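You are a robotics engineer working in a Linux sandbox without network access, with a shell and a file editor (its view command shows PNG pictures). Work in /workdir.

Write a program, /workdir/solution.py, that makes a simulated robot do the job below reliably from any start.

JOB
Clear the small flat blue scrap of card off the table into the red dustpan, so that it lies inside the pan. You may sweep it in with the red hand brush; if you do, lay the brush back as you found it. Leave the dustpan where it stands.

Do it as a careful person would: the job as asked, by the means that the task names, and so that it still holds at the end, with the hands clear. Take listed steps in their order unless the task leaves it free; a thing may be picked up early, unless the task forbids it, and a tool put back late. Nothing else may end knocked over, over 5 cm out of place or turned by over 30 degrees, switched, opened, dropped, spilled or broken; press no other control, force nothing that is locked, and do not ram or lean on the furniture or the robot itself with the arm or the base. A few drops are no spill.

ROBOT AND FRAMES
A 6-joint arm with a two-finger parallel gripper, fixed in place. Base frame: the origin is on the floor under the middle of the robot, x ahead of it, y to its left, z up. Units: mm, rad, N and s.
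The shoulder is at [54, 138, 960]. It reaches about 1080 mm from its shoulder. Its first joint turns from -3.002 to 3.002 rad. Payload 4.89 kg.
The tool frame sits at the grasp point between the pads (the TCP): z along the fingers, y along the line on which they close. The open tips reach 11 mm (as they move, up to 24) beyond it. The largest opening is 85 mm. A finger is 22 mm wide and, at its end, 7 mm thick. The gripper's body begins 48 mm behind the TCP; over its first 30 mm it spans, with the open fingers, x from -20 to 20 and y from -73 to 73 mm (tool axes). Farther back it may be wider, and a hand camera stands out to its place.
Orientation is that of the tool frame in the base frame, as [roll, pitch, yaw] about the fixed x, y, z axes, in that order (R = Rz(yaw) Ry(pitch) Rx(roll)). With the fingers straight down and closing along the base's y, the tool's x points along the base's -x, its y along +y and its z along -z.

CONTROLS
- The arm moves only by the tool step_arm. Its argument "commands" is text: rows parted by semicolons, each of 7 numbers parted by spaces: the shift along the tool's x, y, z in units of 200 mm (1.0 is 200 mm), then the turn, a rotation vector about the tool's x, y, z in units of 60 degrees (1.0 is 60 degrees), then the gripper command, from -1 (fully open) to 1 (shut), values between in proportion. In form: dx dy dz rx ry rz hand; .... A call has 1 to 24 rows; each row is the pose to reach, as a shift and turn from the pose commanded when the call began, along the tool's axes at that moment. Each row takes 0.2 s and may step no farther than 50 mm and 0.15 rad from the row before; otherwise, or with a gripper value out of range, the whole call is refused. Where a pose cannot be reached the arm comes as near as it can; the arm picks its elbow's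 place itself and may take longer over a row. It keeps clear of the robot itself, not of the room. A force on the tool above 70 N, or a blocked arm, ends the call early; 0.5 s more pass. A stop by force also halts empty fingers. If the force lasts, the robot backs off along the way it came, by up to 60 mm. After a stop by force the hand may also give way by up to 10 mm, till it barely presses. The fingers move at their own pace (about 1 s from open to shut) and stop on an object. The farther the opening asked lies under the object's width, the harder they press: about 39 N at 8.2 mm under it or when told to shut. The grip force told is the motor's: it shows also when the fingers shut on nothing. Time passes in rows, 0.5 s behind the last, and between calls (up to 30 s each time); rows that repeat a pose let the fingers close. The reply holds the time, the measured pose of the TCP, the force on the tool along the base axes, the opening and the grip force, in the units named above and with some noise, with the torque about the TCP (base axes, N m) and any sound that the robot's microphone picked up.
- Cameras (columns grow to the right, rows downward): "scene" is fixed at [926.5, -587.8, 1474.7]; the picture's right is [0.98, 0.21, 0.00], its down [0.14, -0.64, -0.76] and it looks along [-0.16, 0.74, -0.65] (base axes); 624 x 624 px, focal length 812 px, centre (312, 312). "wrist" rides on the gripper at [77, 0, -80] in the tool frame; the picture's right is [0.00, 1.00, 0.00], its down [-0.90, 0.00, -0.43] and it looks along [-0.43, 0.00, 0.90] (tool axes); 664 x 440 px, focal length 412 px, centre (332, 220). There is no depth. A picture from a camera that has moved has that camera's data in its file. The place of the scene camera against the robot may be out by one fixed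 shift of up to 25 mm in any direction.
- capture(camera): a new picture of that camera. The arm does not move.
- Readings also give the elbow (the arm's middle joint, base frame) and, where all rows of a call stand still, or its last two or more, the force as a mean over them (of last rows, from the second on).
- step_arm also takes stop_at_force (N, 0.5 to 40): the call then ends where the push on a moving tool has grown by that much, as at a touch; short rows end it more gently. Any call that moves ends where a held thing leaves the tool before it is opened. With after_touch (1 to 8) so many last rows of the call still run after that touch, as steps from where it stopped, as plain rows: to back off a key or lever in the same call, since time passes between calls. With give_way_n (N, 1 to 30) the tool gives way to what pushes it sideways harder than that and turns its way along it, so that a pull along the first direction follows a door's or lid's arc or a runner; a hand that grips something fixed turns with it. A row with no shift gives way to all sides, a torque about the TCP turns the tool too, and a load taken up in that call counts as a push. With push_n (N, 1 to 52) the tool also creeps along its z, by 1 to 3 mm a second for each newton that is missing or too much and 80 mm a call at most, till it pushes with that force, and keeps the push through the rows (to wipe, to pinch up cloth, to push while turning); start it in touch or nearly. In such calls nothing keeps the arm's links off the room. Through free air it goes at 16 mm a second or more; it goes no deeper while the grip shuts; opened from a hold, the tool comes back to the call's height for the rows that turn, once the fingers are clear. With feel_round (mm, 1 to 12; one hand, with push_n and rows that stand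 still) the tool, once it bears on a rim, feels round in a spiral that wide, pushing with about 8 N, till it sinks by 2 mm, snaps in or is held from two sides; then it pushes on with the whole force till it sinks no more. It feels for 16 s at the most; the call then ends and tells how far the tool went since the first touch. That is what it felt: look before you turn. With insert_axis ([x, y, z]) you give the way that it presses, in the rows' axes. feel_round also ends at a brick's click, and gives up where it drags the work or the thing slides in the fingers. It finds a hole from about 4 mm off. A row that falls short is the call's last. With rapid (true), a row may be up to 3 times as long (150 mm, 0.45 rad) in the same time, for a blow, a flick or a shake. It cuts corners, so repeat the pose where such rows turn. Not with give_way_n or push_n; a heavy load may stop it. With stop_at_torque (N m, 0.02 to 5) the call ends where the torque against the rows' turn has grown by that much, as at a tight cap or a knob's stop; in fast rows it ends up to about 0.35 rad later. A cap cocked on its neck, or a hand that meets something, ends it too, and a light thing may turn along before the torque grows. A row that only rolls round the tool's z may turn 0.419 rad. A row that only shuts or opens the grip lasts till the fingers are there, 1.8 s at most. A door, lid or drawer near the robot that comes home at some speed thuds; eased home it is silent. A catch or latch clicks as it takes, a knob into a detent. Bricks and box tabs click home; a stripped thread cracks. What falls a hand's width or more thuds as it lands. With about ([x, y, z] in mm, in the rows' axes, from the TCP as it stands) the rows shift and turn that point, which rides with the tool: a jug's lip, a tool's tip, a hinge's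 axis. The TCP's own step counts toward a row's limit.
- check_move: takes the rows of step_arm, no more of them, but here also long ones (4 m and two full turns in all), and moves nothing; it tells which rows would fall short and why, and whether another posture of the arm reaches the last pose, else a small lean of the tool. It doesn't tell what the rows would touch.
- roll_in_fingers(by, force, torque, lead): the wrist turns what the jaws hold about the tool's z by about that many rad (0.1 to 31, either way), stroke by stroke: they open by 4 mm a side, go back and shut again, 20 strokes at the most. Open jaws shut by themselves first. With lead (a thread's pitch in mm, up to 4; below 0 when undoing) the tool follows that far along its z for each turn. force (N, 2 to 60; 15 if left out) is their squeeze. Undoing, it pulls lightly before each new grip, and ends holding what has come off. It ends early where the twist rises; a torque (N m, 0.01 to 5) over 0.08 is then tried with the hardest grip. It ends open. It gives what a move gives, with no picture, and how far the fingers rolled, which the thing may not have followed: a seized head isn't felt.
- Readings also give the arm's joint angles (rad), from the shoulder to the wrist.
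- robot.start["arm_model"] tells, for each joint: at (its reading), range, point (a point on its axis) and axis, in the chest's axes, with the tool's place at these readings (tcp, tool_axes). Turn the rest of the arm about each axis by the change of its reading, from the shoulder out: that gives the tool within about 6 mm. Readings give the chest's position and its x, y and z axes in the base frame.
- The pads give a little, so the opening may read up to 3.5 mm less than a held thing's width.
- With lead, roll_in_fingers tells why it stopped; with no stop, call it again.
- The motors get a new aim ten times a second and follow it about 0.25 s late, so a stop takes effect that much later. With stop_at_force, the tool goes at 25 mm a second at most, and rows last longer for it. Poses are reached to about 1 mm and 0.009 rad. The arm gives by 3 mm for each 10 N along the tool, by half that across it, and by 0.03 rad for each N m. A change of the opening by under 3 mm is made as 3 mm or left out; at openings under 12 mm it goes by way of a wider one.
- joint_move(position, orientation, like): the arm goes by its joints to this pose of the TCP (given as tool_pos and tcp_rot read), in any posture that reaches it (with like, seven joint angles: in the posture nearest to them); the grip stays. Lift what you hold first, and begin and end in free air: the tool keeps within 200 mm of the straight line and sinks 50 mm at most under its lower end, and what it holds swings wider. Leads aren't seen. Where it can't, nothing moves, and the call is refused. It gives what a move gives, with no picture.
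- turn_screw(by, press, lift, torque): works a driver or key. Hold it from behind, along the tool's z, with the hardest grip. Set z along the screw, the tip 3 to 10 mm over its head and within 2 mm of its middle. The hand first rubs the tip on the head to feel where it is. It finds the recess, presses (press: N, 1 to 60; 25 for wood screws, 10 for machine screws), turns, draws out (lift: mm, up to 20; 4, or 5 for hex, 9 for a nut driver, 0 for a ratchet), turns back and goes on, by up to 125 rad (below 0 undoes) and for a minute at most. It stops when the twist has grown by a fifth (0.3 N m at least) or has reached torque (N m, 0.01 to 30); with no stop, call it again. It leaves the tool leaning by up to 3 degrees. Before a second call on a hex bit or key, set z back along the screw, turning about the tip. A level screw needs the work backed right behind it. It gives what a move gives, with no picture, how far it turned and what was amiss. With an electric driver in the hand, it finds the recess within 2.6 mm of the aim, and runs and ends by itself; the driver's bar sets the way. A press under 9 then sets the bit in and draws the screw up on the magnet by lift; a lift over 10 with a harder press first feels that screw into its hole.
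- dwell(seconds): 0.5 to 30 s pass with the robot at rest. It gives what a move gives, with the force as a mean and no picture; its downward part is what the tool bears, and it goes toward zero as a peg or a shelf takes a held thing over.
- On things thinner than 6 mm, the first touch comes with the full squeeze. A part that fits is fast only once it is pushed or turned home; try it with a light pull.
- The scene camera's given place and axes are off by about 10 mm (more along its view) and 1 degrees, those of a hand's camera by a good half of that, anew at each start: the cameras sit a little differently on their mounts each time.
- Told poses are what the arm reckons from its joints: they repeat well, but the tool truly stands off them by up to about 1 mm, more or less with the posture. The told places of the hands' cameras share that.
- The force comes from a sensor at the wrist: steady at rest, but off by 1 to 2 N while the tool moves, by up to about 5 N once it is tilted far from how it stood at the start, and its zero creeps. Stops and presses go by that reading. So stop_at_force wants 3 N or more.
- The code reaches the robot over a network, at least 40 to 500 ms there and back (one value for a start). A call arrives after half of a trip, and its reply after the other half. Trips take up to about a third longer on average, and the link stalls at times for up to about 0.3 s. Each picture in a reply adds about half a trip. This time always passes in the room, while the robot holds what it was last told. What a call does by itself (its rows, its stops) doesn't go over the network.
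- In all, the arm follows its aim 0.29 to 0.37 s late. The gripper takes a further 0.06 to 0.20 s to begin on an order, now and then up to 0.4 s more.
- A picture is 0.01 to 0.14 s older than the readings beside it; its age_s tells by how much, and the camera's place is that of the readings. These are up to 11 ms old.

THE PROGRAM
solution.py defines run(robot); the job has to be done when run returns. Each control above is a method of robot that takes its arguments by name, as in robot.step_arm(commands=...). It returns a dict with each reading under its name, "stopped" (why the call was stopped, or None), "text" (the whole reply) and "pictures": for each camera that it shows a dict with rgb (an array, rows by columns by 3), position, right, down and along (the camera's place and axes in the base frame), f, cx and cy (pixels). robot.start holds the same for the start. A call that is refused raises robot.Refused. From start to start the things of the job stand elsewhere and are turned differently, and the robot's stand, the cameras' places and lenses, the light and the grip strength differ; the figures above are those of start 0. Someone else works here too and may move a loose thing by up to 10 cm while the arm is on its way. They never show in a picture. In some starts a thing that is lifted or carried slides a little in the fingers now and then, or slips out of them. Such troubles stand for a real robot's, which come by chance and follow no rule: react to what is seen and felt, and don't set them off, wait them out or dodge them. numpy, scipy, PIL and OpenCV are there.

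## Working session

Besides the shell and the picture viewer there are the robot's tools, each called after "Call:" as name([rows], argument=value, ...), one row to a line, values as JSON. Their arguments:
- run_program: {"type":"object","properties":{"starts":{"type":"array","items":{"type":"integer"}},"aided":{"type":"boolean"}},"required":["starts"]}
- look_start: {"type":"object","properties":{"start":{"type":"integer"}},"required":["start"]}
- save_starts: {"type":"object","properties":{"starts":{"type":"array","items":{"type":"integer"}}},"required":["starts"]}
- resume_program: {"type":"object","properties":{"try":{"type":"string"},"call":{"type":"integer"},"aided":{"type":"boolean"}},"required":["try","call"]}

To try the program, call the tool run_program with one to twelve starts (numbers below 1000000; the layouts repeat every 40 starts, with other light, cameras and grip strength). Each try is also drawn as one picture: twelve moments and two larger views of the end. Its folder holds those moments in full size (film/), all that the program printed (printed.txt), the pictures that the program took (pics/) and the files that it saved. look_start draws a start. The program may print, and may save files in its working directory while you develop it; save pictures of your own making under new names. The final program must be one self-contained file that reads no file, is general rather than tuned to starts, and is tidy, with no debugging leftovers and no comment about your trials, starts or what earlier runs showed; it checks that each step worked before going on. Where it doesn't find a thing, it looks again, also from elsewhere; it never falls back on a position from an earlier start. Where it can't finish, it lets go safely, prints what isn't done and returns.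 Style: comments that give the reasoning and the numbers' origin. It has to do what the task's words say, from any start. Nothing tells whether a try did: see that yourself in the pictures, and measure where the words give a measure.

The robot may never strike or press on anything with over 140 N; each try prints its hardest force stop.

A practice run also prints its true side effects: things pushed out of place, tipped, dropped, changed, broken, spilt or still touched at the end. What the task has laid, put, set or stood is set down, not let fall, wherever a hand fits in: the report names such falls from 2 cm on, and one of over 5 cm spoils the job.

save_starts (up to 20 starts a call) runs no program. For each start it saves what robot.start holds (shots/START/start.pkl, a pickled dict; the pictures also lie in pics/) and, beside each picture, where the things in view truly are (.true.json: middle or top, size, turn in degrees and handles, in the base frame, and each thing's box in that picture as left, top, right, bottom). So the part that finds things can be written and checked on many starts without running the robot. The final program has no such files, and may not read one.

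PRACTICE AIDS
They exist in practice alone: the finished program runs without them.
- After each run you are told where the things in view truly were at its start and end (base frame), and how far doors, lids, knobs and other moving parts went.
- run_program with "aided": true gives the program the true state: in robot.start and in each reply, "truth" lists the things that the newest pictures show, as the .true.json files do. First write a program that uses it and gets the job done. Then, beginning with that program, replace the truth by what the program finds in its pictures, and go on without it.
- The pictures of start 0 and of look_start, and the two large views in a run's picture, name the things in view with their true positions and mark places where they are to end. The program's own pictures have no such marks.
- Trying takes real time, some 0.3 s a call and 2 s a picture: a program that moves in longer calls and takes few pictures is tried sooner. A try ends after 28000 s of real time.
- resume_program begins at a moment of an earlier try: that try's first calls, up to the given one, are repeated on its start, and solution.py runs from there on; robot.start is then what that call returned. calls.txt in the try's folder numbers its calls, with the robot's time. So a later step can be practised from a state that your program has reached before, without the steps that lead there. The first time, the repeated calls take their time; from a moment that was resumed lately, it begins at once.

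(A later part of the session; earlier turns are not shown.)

View /tmp/m18.png

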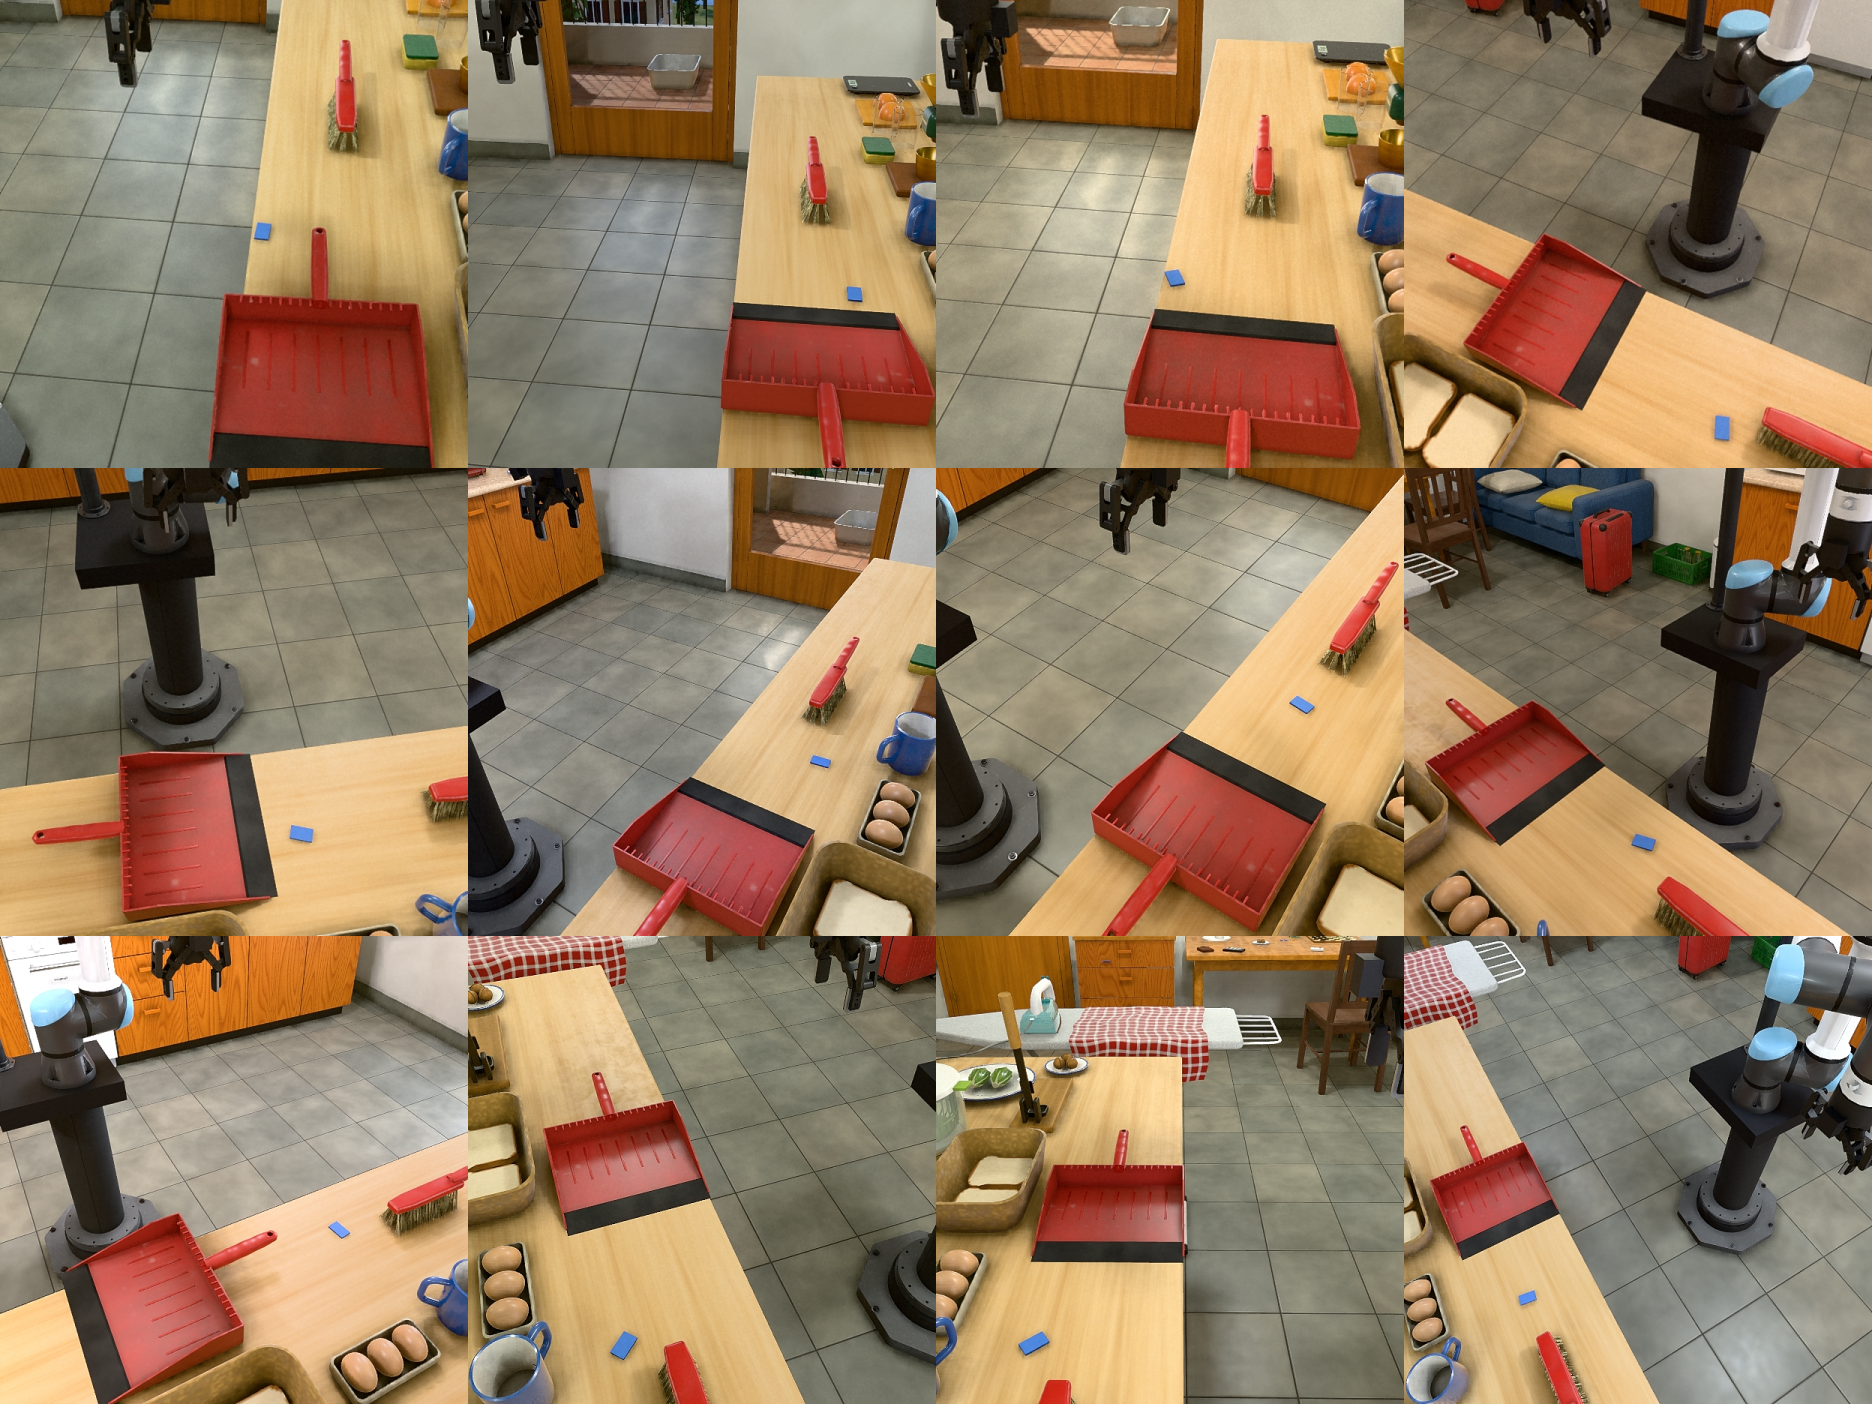

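Call:
run_program(starts=[0], aided=true)

```text
start 0: the program ran to its end; ended at 38 s after 33 calls; force stops 0; side effects: none; picture: runs/003_start0/film.png
truly, at the start (base frame, mm): mosquito mat middle [987.0, 194.0, 862.0], turned 30.0 degrees; dustpan top [900.0, -120.0, 865.0], turned 90.0 degrees
truly, at the end (base frame, mm): mosquito mat middle [906.0, -97.0, 866.0], turned 30.0 degrees; dustpan top [900.0, -120.0, 865.0], turned 90.0 degrees; dustpan middle [900.0, -158.0, 892.0], turned 90.0 degrees; slice of bread middle [1133.0, -114.0, 873.0]; bread basket middle [1135.0, -170.0, 897.0], turned -90.0 degrees; egg middle [1120.0, 44.0, 885.0], turned 1.0 degrees; slice of bread middle [1132.0, -227.0, 873.0]; egg middle [1120.0, 90.0, 885.0], turned 1.0 degrees; egg tray middle [1120.0, 90.0, 871.0], turned -90.0 degrees; egg middle [1120.0, 136.0, 885.0], turned -1.0 degrees; egg cup middle [1252.0, 77.0, 882.0], turned -85.0 degrees; blue mug middle [1103.0, 236.0, 906.0], turned -130.0 degrees
truly, parts that move: nutcracker lever turns from -100 (shut) to 6 (open) degrees: -100 at the start, -100 to -100 on the way, -100 at the end; egg boiler switch turns from -7 (shut) to 7 (open) degrees: -7 at the start, -7 to -7 on the way, -7 at the end
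.263, -2.627] [-0.9, 0.0, 0.4] 40.5 0.1 None [0.03, 1.133, 0.0, 0.545, 1.909, 1.447, -0.471] []
hand 28 21.4 [981.9, 191.4, 887.8] [3.138, 0.262, -2.627] [-0.7, 0.1, 0.6] 28.4 0.1 None [0.03, 1.133, 0.0, 0.545, 1.909, 1.447, -0.471] []
hand 20 22.6 [981.9, 191.4, 887.9] [3.138, 0.262, -2.627] [-0.8, -0.1, 0.4] 21.9 17.1 None [0.03, 1.133, 0.0, 0.545, 1.909, 1.447, -0.471] []
time_s: 22.6
tool_pos: [981.9, 191.4, 887.9]
tcp_rot: [3.138, 0.262, -2.627]
force: [-0.8, -0.1, 0.4]
mean force: [-0.74, -0.01, 0.51]
torque: [0.0, -0.09, -0.01]
grip_width: 21.9
grasp_force: 17.1
joint angles: [0.03, 1.133, 0.0, 0.545, 1.909, 1.447, -0.471]
elbow: [443.9, 17.9, 1140.0]
joints allow a turn about the tool's z of: [3.491, -2.443]
chest position: [0.1, 0.0, 959.9]
chest axes: [[1.0, 0.0, 0.0], [0.0, 1.0, 0.0], [0.0, 0.0, 1.0]]
go 24.7 [981.8, 191.3, 912.3] [3.138, 0.262, -2.618] [-0.9, 0.2, 0.3] 21.9 17.5 None [0.03, 1.124, 0.0, 0.499, 1.854, 1.445, -0.482] []
go 27.2 [900.1, 79.7, 913.1] [-3.136, 0.265, -2.614] [-0.1, 0.3, 0.6] 21.9 17.1 None [-0.108, 0.806, 0.0, 1.1, 2.124, 1.419, -0.618] []
go 29.3 [900.5, -100.1, 912.0] [-3.141, 0.257, -2.616] [-1.1, 0.1, 0.8] 21.9 16.8 None [-0.333, 0.831, 0.0, 1.042, 2.044, 1.377, -0.843] []
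go 32.8 [900.7, -99.9, 891.6] [3.138, 0.265, -2.623] [-0.7, -0.1, 1.0] 21.9 16.7 stopped in row 12: the force on the tool changed by as much as was asked; the commanded pose now lies on the row's line, as far along as the tool got [-0.335, 0.848, 0.0, 1.07, 2.091, 1.37, -0.836] []
time_s: 32.8
tool_pos: [900.7, -99.9, 891.6]
tcp_rot: [3.138, 0.265, -2.623]
force: [-0.7, -0.1, 1.0]
torque: [0.01, -0.08, 0.0]
grip_width: 21.9
grasp_force: 16.7
joint angles: [-0.335, 0.848, 0.0, 1.07, 2.091, 1.37, -0.836]
elbow: [363.1, -98.0, 1240.8]
joints allow a turn about the tool's z of: [3.84, -2.094]
chest position: [0.1, 0.0, 959.9]
chest axes: [[1.0, 0.0, 0.0], [0.0, 1.0, 0.0], [0.0, 0.0, 1.0]]
stopped in row 12: the force on the tool changed by as much as was asked; the commanded pose now lies on the row's line, as far along as the tool got
go 33.9 [900.6, -99.9, 892.5] [-3.137, 0.262, -2.613] [-0.5, 0.1, 0.4] 21.9 17.6 None [-0.333, 0.846, 0.0, 1.072, 2.093, 1.375, -0.845] []
hand 36 35.1 [900.6, -99.9, 892.5] [-3.137, 0.262, -2.613] [-0.8, 0.1, 0.7] 35.9 0.1 None [-0.333, 0.846, 0.0, 1.072, 2.093, 1.377, -0.845] []
go 37.1 [900.3, -99.8, 1042.6] [3.138, 0.258, -2.616] [-0.2, 0.5, 0.6] 35.9 0.1 None [-0.333, 0.771, 0.0, 0.813, 1.752, 1.374, -0.843] []
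```

View /workdir/runs/003_start0/film.png

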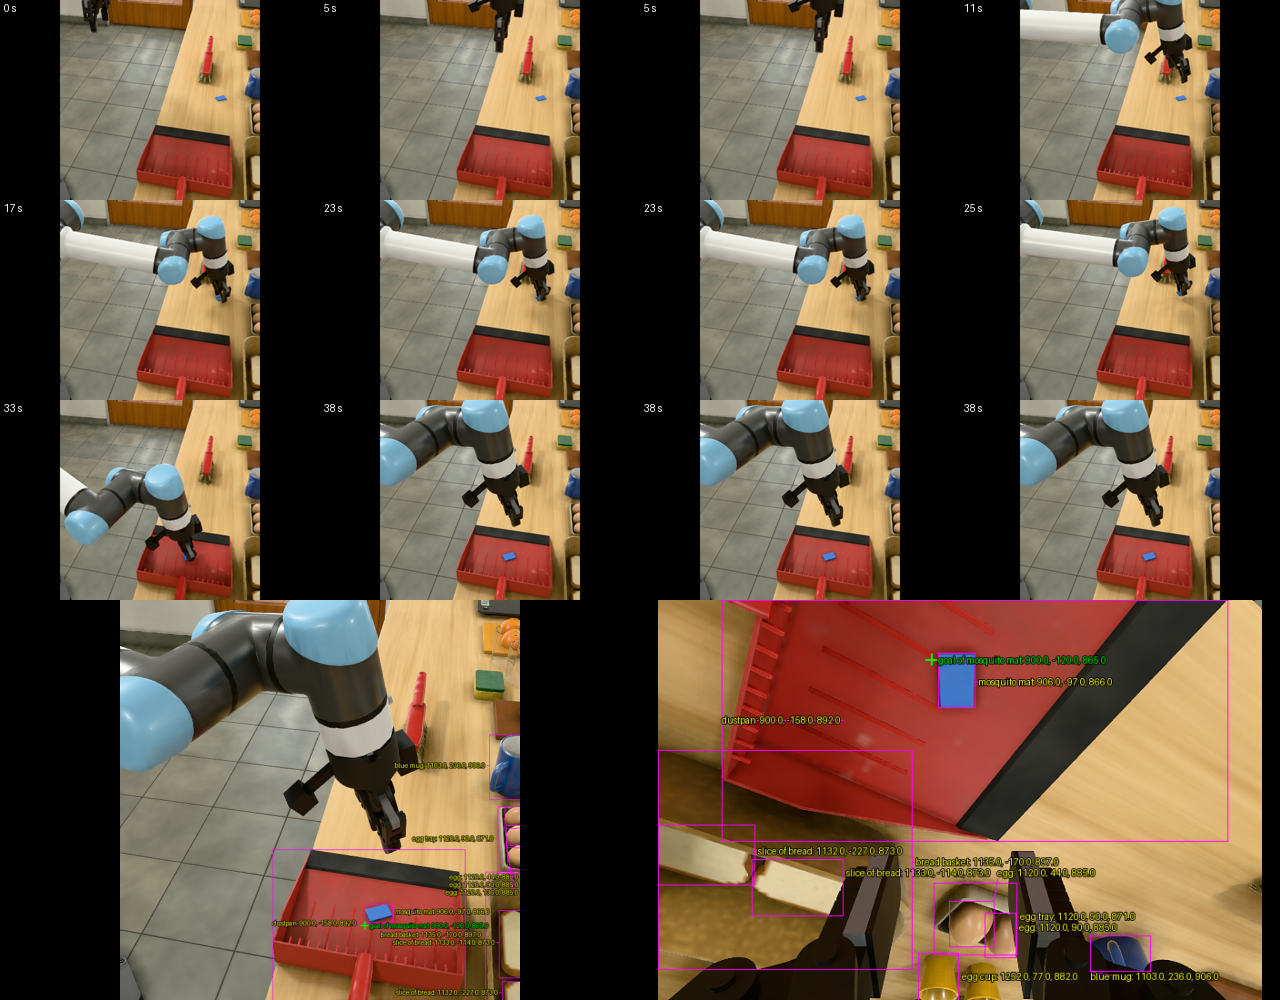

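```bash
cd /workdir/runs/003_start0; ls . pics film; head -60 printed.txt | cut -c1-400
```

```text
.:
calls.txt
film
film.png
pics
printed.txt
solution.py

film:
00_0s.png
01_5s.png
02_5s.png
03_11s.png
04_17s.png
05_23s.png
06_23s.png
07_25s.png
08_33s.png
09_38s.png
10_38s.png
11_38s.png

pics:
000_scene.json
000_scene.png
000_wrist.json
000_wrist.png
002_wrist.json
002_wrist.png
005_wrist.json
005_wrist.png
007_wrist.json
007_wrist.png
010_wrist.json
010_wrist.png
014_wrist.json
014_wrist.png
020_wrist.json
020_wrist.png
024_wrist.json
024_wrist.png
026_wrist.json
026_wrist.png
027_scene.json
027_scene.png
030_wrist.json
030_wrist.png
035_wrist.json
035_wrist.png
037_wrist.json
037_wrist.png
038_scene.json
038_scene.png
[{'name': 'mosquito mat', 'centre': [987.0, 194.0, 862.0], 'size': [35.0, 22.0, 4.0], 'yaw': 30.0, 'tilt': 0, 'foot_top_z': [860.0, 864.0]}, {'name': 'dustpan', 'top': [900.0, -120.0, 865.0], 'size': [143.0, 202.0], 'yaw': 90.0}]
go 2.8 [839.5, -120.2, 1120.7] [3.14, 0.0, -3.142] [-0.1, 0.1, 0.1] 85.3 0.1 None [-0.325, 0.78, 0.0, 0.532, 1.311, 1.571, -0.325] []
go 5.4 [840.1, 120.6, 1119.1] [-3.14, 0.0, -3.142] [-0.1, -0.4, 0.2] 85.3 0.2 None [-0.017, 0.778, 0.0, 0.538, 1.316, 1.573, -0.016] []
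go 7.4 [838.1, 270.6, 1119.1] [-3.14, 0.006, -3.141] [-0.3, 0.1, 0.2] 85.3 0.0 None [0.171, 1.049, 0.0, 0.019, 1.072, 1.573, 0.171] []
taken
{'stopped': None, 'text': 'would fall short: row 1 (row 1: joint 3 at its end (1 is at the shoulder); short by 319.0 mm and 0.541 rad; no clear posture reaches the last pose from here)', 'would fall short': 'row 1 (row 1: joint 3 at its end (1 is at the shoulder); short by 319.0 mm and 0.541 rad; no clear posture reaches the last pose from here)', 'truth': [{'name': 'mosquito mat', 'centre': [987.
go 10.3 [958.0, 176.7, 986.8] [3.138, 0.262, -2.618] [-0.6, 0.7, 1.1] 85.3 0.0 None [0.012, 0.995, 0.0, 0.56, 1.784, 1.442, -0.497] []
hand 40 12.3 [958.1, 176.8, 987.0] [3.138, 0.262, -2.618] [-0.4, 0.1, 0.5] 40.5 0.0 None [0.012, 0.995, 0.0, 0.557, 1.782, 1.442, -0.497] []
go 13.6 [976.0, 187.1, 911.1] [3.138, 0.262, -2.616] [-0.1, 0.2, 1.4] 40.5 0.1 None [0.024, 1.096, 0.0, 0.559, 1.883, 1.443, -0.487] []
go 15.2 [981.9, 191.6, 895.7] [-3.136, 0.26, -2.615] [-0.7, 0.0, 1.0] 40.5 0.1 None [0.031, 1.129, 0.0, 0.531, 1.892, 1.454, -0.48] []
go 17.5 [981.8, 191.4, 884.8] [-3.136, 0.26, -2.615] [-0.5, -0.1, 1.6] 40.5 0.2 stopped in row 8: the force on the tool changed by as much as was asked; the commanded pose now lies on the row's line, as far along as the tool got [0.031, 1.134, 0.0, 0.548, 1.915, 1.452, -0.48] []
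time_s: 17.5
tool_pos: [981.8, 191.4, 884.8]
tcp_rot: [-3.136, 0.26, -2.615]
force: [-0.5, -0.1, 1.6]
torque: [0.01, -0.04, 0.01]
grip_width: 40.5
grasp_force: 0.2
joint angles: [0.031, 1.134, 0.0, 0.548, 1.915, 1.452, -0.48]
elbow: [445.0, 19.1, 1140.0]
joints allow a turn about the tool's z of: [3.491, -2.443]
chest position: [0.1, 0.0, 959.9]
chest axes: [[1.0, 0.0, 0.0], [0.0, 1.0, 0.0], [0.0, 0.0, 1.0]]
stopped in row 8: the force on the tool changed by as much as was asked; the commanded pose now lies on the row's line, as far along as the tool got
dwell 18.7 [981.9, 191.5, 884.8] [-3.136, 0.26, -2.615] [-0.4, 0.0, 1.3] 40.5 0.0 None [0.031, 1.134, 0.0, 0.548, 1.915, 1.454, -0.482] []
go 19.8 [981.9, 191.4, 888.0] [3.138, 0.263, -2.627] [-0.9, 0.0, 0.4] 40.5 0.1 None [0.03, 1.133, 0.0, 0.545, 1.909, 1.447, -0.471] []
hand 28 21.4 [981.9, 191.4, 887.8] [3.138, 0.262, -2.627] [-0.7, 0.1, 0.6] 28.4 0.1 None [0.03, 1.133, 0.0, 0.545, 1.909, 1.447, -0.471] []
hand 20 22.6 [981.9, 191.4, 887.9] [3.138, 0.262, -2.627] [-0.8, -0.1, 0.4] 21.9 17.1 None [0.03, 1.133, 0.0, 0.545, 1.909, 1.447, -0.471] []
time_s: 22.6
tool_pos: [981.9, 191.4, 887.9]
tcp_rot: [3.138, 0.262, -2.627]
force: [-0.8, -0.1, 0.4]
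mean force: [-0.74, -0.01, 0.51]
torque: [0.0, -0.09, -0.01]
grip_width: 21.9
grasp_force: 17.1
joint angles: [0.03, 1.133, 0.0, 0.545, 1.909, 1.447, -0.471]
elbow: [443.9, 17.9, 1140.0]
joints allow a turn about the tool's z of: [3.491, -2.443]
chest position: [0.1, 0.0, 959.9]
chest axes: [[1.0, 0.0, 0.0], [0.0, 1.0, 0.0], [0.0, 0.0, 1.0]]
go 24.7 [981.8, 191.3, 912.3] [3.138, 0.262, -2.618] [-0.9, 0.2, 0.3] 21.9 17.5 None [0.03, 1.124, 0.0, 0.499, 1.854, 1.445, -0.482] []
go 27.2 [900.1, 79.7, 913.1] [-3.136, 0.265, -2.614] [-0.1, 0.3, 0.6] 21.9 17.1 None [-0.108, 0.806, 0.0, 1.1, 2.124, 1.419, -0.618] []
go 29.3 [900.5, -100.1, 912.0] [-3.141, 0.257, -2.616] [-1.1, 0.1, 0.8] 21.9 16.8 None [-0.333, 0.831, 0.0, 1.042, 2.044, 1.377, -0.843] []
go 32.8 [900.7, -99.9, 891.6] [3.138, 0.265, -2.623] [-0.7, -0.1, 1.0] 21.9 16.7 stopped in row 12: the force on the tool changed by as much as was asked; the commanded pose now lies on the row's line, as far along as the tool got [-0.335, 0.848, 0.0, 1.07, 2.091, 1.37, -0.836] []
time_s: 32.8
tool_pos: [900.7, -99.9, 891.6]
tcp_rot: [3.138, 0.265, -2.623]
force: [-0.7, -0.1, 1.0]
torque: [0.01, -0.08, 0.0]
grip_width: 21.9
grasp_force: 16.7
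joint angles: [-0.335, 0.848, 0.0, 1.07, 2.091, 1.37, -0.836]
elbow: [363.1, -98.0, 1240.8]
joints allow a turn about the tool's z of: [3.84, -2.094]
chest position: [0.1, 0.0, 959.9]
chest axes: [[1.0, 0.0, 0.0], [0.0, 1.0, 0.0], [0.0, 0.0, 1.0]]
stopped in row 12: the force on the tool changed by as much as was asked; the commanded pose now lies on the row's line, as far along as the tool got
go 33.9 [900.6, -99.9, 892.5] [-3.137, 0.262, -2.613] [-0.5, 0.1, 0.4] 21.9 17.6 None [-0.333, 0.846, 0.0, 1.072, 2.093, 1.375, -0.845] []
hand 36 35.1 [900.6, -99.9, 892.5] [-3.137, 0.262, -2.613] [-0.8, 0.1, 0.7] 35.9 0.1 None [-0.333, 0.846, 0.0, 1.072, 2.093, 1.377, -0.845] []
```

```bash
cd /workdir; cat > mont.py <<'EOF'
import sys,cv2,numpy as np
out,cols,scale=sys.argv[1],int(sys.argv[2]),float(sys.argv[3])
ims=[]
for f in sys.argv[4:]:
    im=cv2.imread(f); im=cv2.resize(im,None,fx=scale,fy=scale,interpolation=cv2.INTER_AREA)
    cv2.putText(im,'/'.join(f.split('/')[-3:]).replace('pics/','')[-34:],(3,14),0,0.45,(0,255,0),1); ims.append(im)
h=max(i.shape[0] for i in ims); w=max(i.shape[1] for i in ims)
rows=-(-len(ims)//cols); M=np.zeros((rows*h,cols*w,3),np.uint8)
for k,i in enumerate(ims): M[k//cols*h:k//cols*h+i.shape[0],k%cols*w:k%cols*w+i.shape[1]]=i
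cv2.imwrite(out,M)
EOF
python3 mont.py /tmp/a.png 3 0.9 runs/003_start0/pics/0{02,05,07,10,14,20,24,26,30}_wrist.png
```

```text
(no output)
```

View /tmp/a.png

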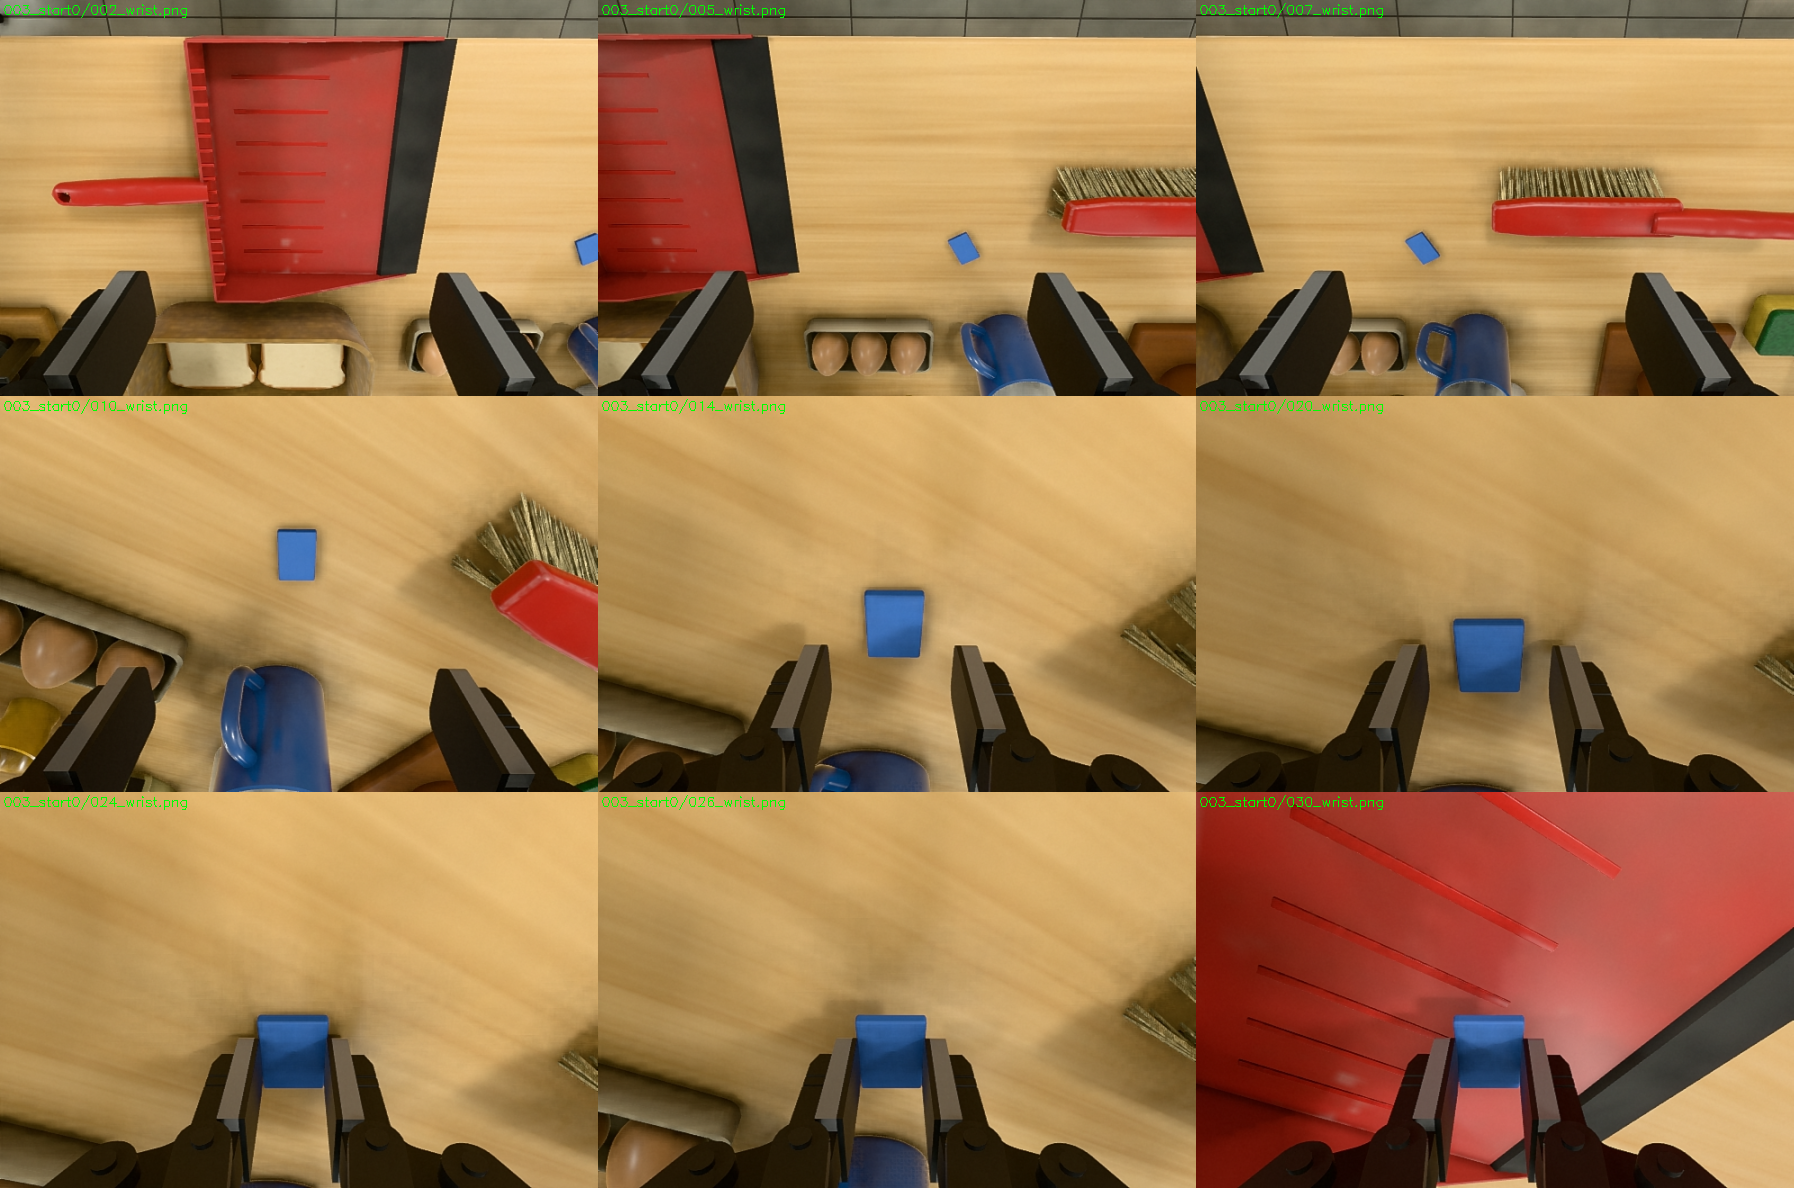

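```bash
cd /workdir; cat > /tmp/a.py <<'EOF'
import pickle,cv2,numpy as np
from scipy.spatial.transform import Rotation as Rot
np.set_printoptions(precision=3,suppress=True,linewidth=200)
cr=[]
for i in range(30):
    s=pickle.load(open(f'/workdir/shots/{i}/start.pkl','rb')); w=s['pictures']['wrist']
    R=Rot.from_euler('xyz',s['tcp_rot']).as_matrix()
    print(i,R.T@(w['position']-s['tool_pos']),R.T@w['along'],R.T@w['right'],w['f'],w['cx'],w['rgb'].shape,s['grip_width'],s['pictures']['scene']['rgb'].shape)
    c=np.hstack([w['rgb'][270:390,90:210],w['rgb'][270:390,454:574]]).copy(); cv2.putText(c,str(i),(2,12),0,.4,(0,255,0)); cr.append(c)
M=np.vstack([np.hstack(cr[k:k+5]) for k in range(0,30,5)])
cv2.imwrite('/tmp/a.png',cv2.resize(M,None,fx=1.5,fy=1.5)[...,::-1])
EOF
python3 /tmp/a.py
```

```text
0 [ 77.601   1.816 -79.699] [-0.429 -0.001  0.903] [0.    1.    0.001] 412.3 332.0 (440, 664, 3) 85.3 (624, 624, 3)
1 [ 76.901  -1.007 -79.601] [-0.431 -0.002  0.902] [-0.001  1.     0.002] 412.3 332.0 (440, 664, 3) 85.3 (624, 624, 3)
2 [ 76.299   1.364 -79.599] [-0.431 -0.001  0.902] [-0.002  1.     0.   ] 412.3 332.0 (440, 664, 3) 85.2 (624, 624, 3)
3 [ 77.601  -0.886 -79.6  ] [-0.432  0.001  0.902] [-0.001  1.    -0.001] 412.3 332.0 (440, 664, 3) 85.1 (624, 624, 3)
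4 [ 75.4     0.837 -79.8  ] [-0.43   0.     0.903] [0.002 1.    0.   ] 412.3 332.0 (440, 664, 3) 85.3 (624, 624, 3)
5 [ 75.6     0.408 -79.6  ] [-0.43  -0.001  0.903] [0.001 1.    0.001] 412.3 332.0 (440, 664, 3) 85.1 (624, 624, 3)
6 [ 77.7    -0.607 -79.7  ] [-0.429 -0.003  0.903] [-0.001  1.     0.003] 412.3 332.0 (440, 664, 3) 85.2 (624, 624, 3)
7 [ 76.099  -1.678 -79.599] [-0.43   0.001  0.903] [-0.     1.    -0.001] 412.3 332.0 (440, 664, 3) 85.3 (624, 624, 3)
8 [ 77.958  -1.051 -79.743] [-0.432 -0.     0.902] [0.001 1.    0.001] 412.3 332.0 (440, 664, 3) 85.1 (624, 624, 3)
9 [ 79.9    -0.053 -78.9  ] [-0.429 -0.     0.903] [-0.  1.  0.] 412.3 332.0 (440, 664, 3) 85.1 (624, 624, 3)
10 [ 76.142   0.887 -79.552] [-0.43  -0.     0.903] [-0.  1.  0.] 412.3 332.0 (440, 664, 3) 85.1 (624, 624, 3)
11 [ 78.1     1.215 -79.699] [-0.43  -0.001  0.903] [0.001 1.    0.001] 412.3 332.0 (440, 664, 3) 85.2 (624, 624, 3)
12 [ 76.299  -1.592 -79.599] [-0.431  0.001  0.902] [ 0.001  1.    -0.001] 412.3 332.0 (440, 664, 3) 85.0 (624, 624, 3)
13 [ 77.5     1.179 -79.599] [-0.431 -0.001  0.902] [-0.001  1.     0.001] 412.3 332.0 (440, 664, 3) 85.1 (624, 624, 3)
14 [ 76.599  -0.998 -79.901] [-0.431 -0.003  0.902] [-0.001  1.     0.003] 412.3 332.0 (440, 664, 3) 85.2 (624, 624, 3)
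15 [ 78.2    -1.121 -79.501] [-0.431 -0.001  0.902] [-0.001  1.     0.   ] 412.3 332.0 (440, 664, 3) 85.2 (624, 624, 3)
16 [ 76.099   1.318 -79.702] [-0.429 -0.001  0.903] [-0.  1.  0.] 412.3 332.0 (440, 664, 3) 85.3 (624, 624, 3)
17 [ 77.701   1.207 -79.601] [-0.43  -0.     0.903] [0.001 1.    0.001] 412.3 332.0 (440, 664, 3) 85.1 (624, 624, 3)
18 [ 77.501  -1.007 -79.501] [-0.43  -0.001  0.903] [-0.001  1.     0.   ] 412.3 332.0 (440, 664, 3) 85.2 (624, 624, 3)
19 [ 76.599  -0.898 -79.501] [-0.43  -0.001  0.903] [-0.     1.     0.001] 412.3 332.0 (440, 664, 3) 85.1 (624, 624, 3)
20 [ 76.401   0.805 -79.599] [-0.43  -0.001  0.903] [-0.001  1.     0.001] 412.3 332.0 (440, 664, 3) 85.3 (624, 624, 3)
21 [ 76.041  -0.818 -79.554] [-0.43   0.002  0.903] [ 0.001  1.    -0.001] 412.3 332.0 (440, 664, 3) 85.1 (624, 624, 3)
22 [ 78.8     0.222 -79.6  ] [-0.429  0.002  0.903] [ 0.001  1.    -0.002] 412.3 332.0 (440, 664, 3) 85.0 (624, 624, 3)
23 [ 78.099   0.993 -79.599] [-0.431 -0.     0.902] [-0.001  1.    -0.   ] 412.3 332.0 (440, 664, 3) 85.1 (624, 624, 3)
24 [ 75.699  -0.998 -79.501] [-0.43  -0.001  0.903] [0.001 1.    0.002] 412.3 332.0 (440, 664, 3) 85.3 (624, 624, 3)
25 [ 76.101   0.326 -79.5  ] [-0.43  -0.001  0.903] [0.001 1.    0.002] 412.3 332.0 (440, 664, 3) 85.1 (624, 624, 3)
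26 [ 76.899   1.198 -79.901] [-0.431  0.001  0.902] [-0.     1.    -0.002] 412.3 332.0 (440, 664, 3) 85.3 (624, 624, 3)
27 [ 78.141  -0.236 -79.857] [-0.428 -0.002  0.904] [-0.002  1.     0.001] 412.3 332.0 (440, 664, 3) 85.0 (624, 624, 3)
28 [ 75.6     0.384 -79.7  ] [-0.43  -0.002  0.903] [-0.001  1.     0.002] 412.3 332.0 (440, 664, 3) 85.1 (624, 624, 3)
29 [ 76.399  -1.393 -79.699] [-0.429  0.001  0.903] [-0.001  1.    -0.001] 412.3 332.0 (440, 664, 3) 85.2 (624, 624, 3)
```

View /tmp/a.png

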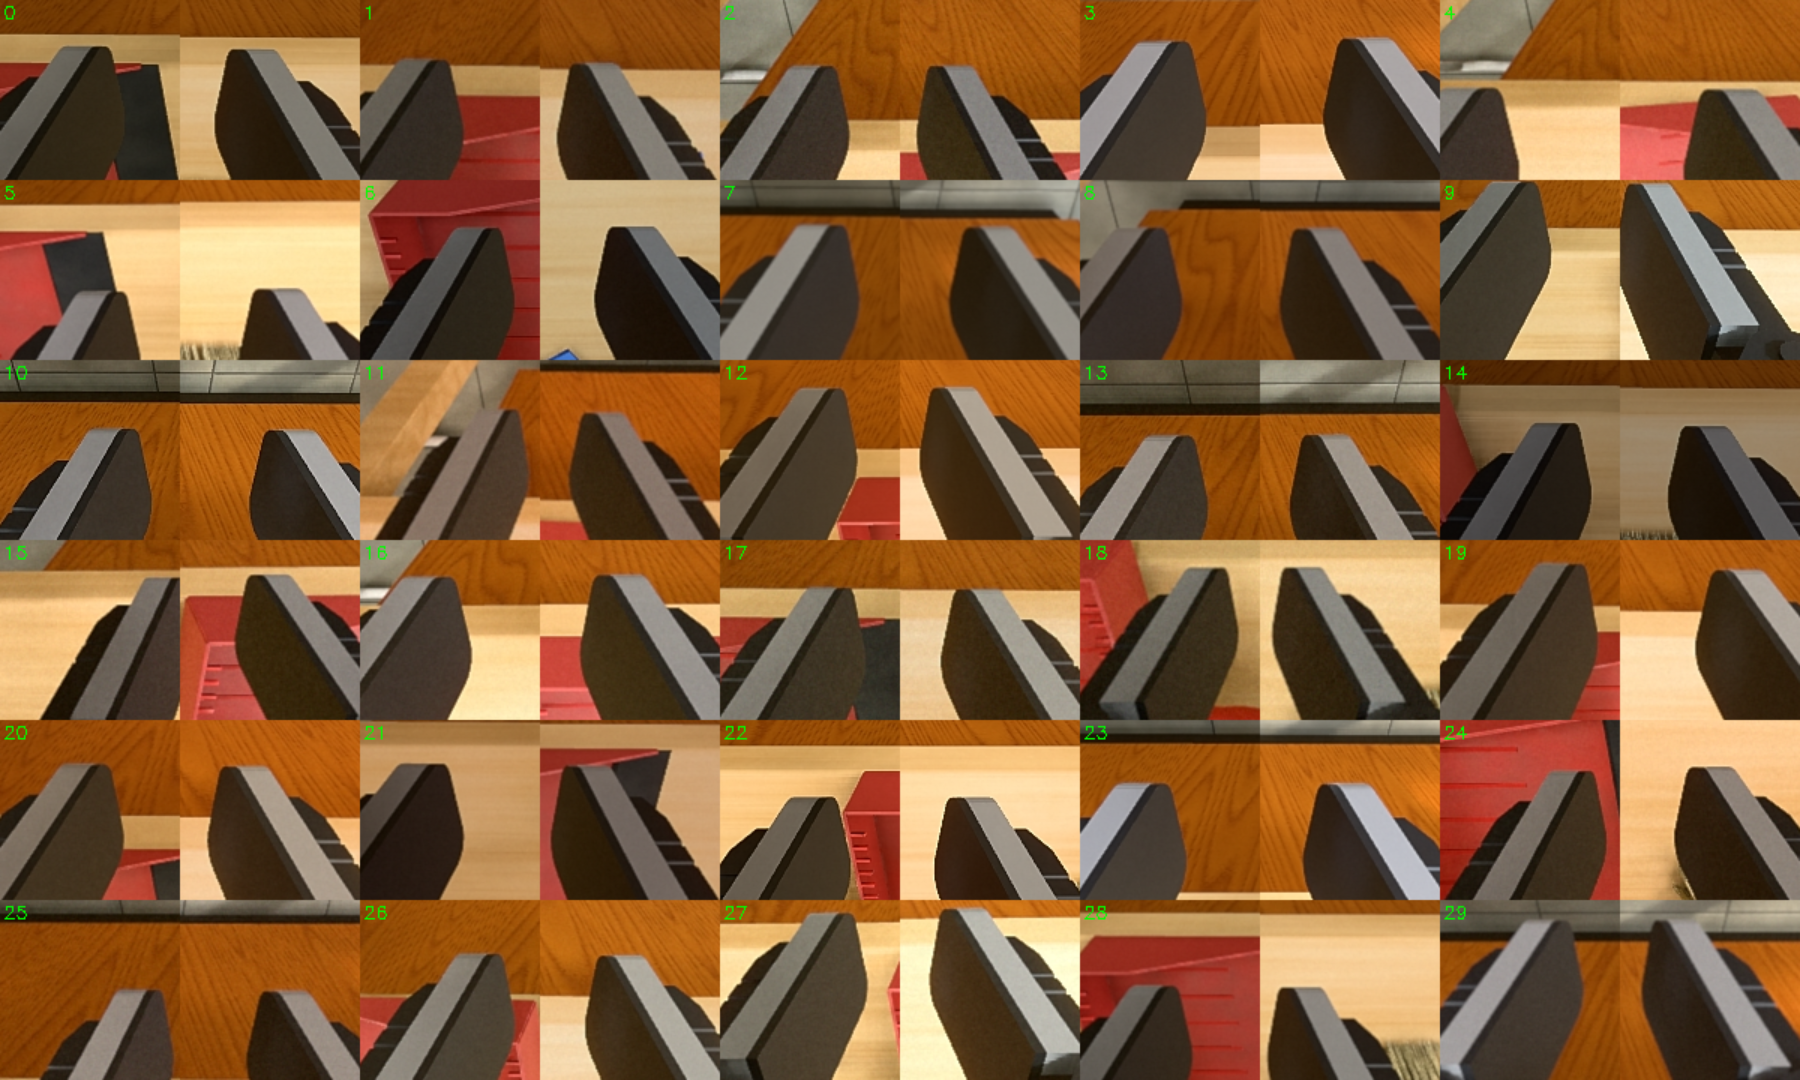

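```bash
cd /workdir; cp solution.py probe1.py; cat > solution.py <<'EOF'
import numpy as np, pickle
from scipy.spatial.transform import Rotation as Rot
BASE=np.array([60.,0,960])
def attitude(yaw,tilt):
    return Rot.from_euler('ZY',[yaw,-tilt]).as_matrix()@np.diag([-1.,1,-1])
def reach(p,yaw,tilt):
    R=attitude(yaw,tilt); z=R[:,2]; w=p-242*z-BASE
    q1=np.arctan2(w[1],w[0])-np.arcsin(133/np.hypot(w[0],w[1]))
    n=np.array([-np.sin(q1),np.cos(q1),0]); u=np.cross(z,n); u/=np.linalg.norm(u)
    span=np.linalg.norm(w-100*u-133*n)
    q6=np.arctan2(R[:,0]@np.cross(u,z),-R[:,0]@u)
    return span<805 and abs(q6)<2.95 and abs(q1-yaw-q6)<1
def run(robot):
    last=[robot.start]; att=[0.,0.]; out=[]
    def pose():
        r=last[0]; return np.array(r['tool_pos'],float), Rot.from_euler('xyz',r['tcp_rot']).as_matrix()
    def go(p,yaw,tilt):
        a=np.r_[pose()[0],att]; b=np.r_[p,yaw,tilt]
        n=int(max(1,np.ceil(np.linalg.norm((b-a)[:3])/40),np.ceil(np.linalg.norm((b-a)[3:])/0.13)))
        way=[a+(b-a)*k/n for k in range(1,n+1)]
        while way:
            p0,R0=pose()
            rows=[' '.join('%.5f'%v for v in [*(R0.T@(w[:3]-p0)/200),*(Rot.from_matrix(R0.T@attitude(*w[3:])).as_rotvec()/(np.pi/3)),-1]) for w in way[:20]]
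            last[0]=robot.step_arm(commands=';'.join(rows)); way=way[20:]
        att[:]=yaw,tilt
        r=last[0]; print(np.round(b,2),r['tool_pos'],r['stopped'],r['joint angles'])
    def snap():
        r=robot.capture(camera='wrist'); out.append(dict(pic=r['pictures']['wrist'],tool_pos=r.get('tool_pos',last[0]['tool_pos']),tcp_rot=r.get('tcp_rot',last[0]['tcp_rot']),truth=r['truth'],keys=list(r)))
    tr=robot.start['truth']
    c=np.array([t for t in tr if 'mat' in t['name']][0]['centre']); pan=np.array([t for t in tr if 'top' in t][0]['top'])
    for b in np.radians([-15,0,15]):
        go(BASE+[740*np.cos(b),740*np.sin(b),220],b,0); snap()
    for t in (c,pan):
        best=None
        for back in (0,30,60,90):
            cam=t+[0,0,340]; d=(t-BASE)*[1,1,0]; cam=cam-back*d/np.linalg.norm(d)
            ok=[(abs(y-att[0]),y) for y in np.radians(np.arange(-200,201,10)) if reach(cam-attitude(y,-0.443)@[77,0,-80],y,-0.443)]
            if ok: break
        y=min(ok)[1]; print(back,np.degrees([o[1] for o in ok]).round())
        go(cam-attitude(y,-0.443)@[77,0,-80],y,-0.443); snap()
    pickle.dump(dict(views=out,truth=tr),open('data.pkl','wb'))
EOF
```

```text
(no output)
```

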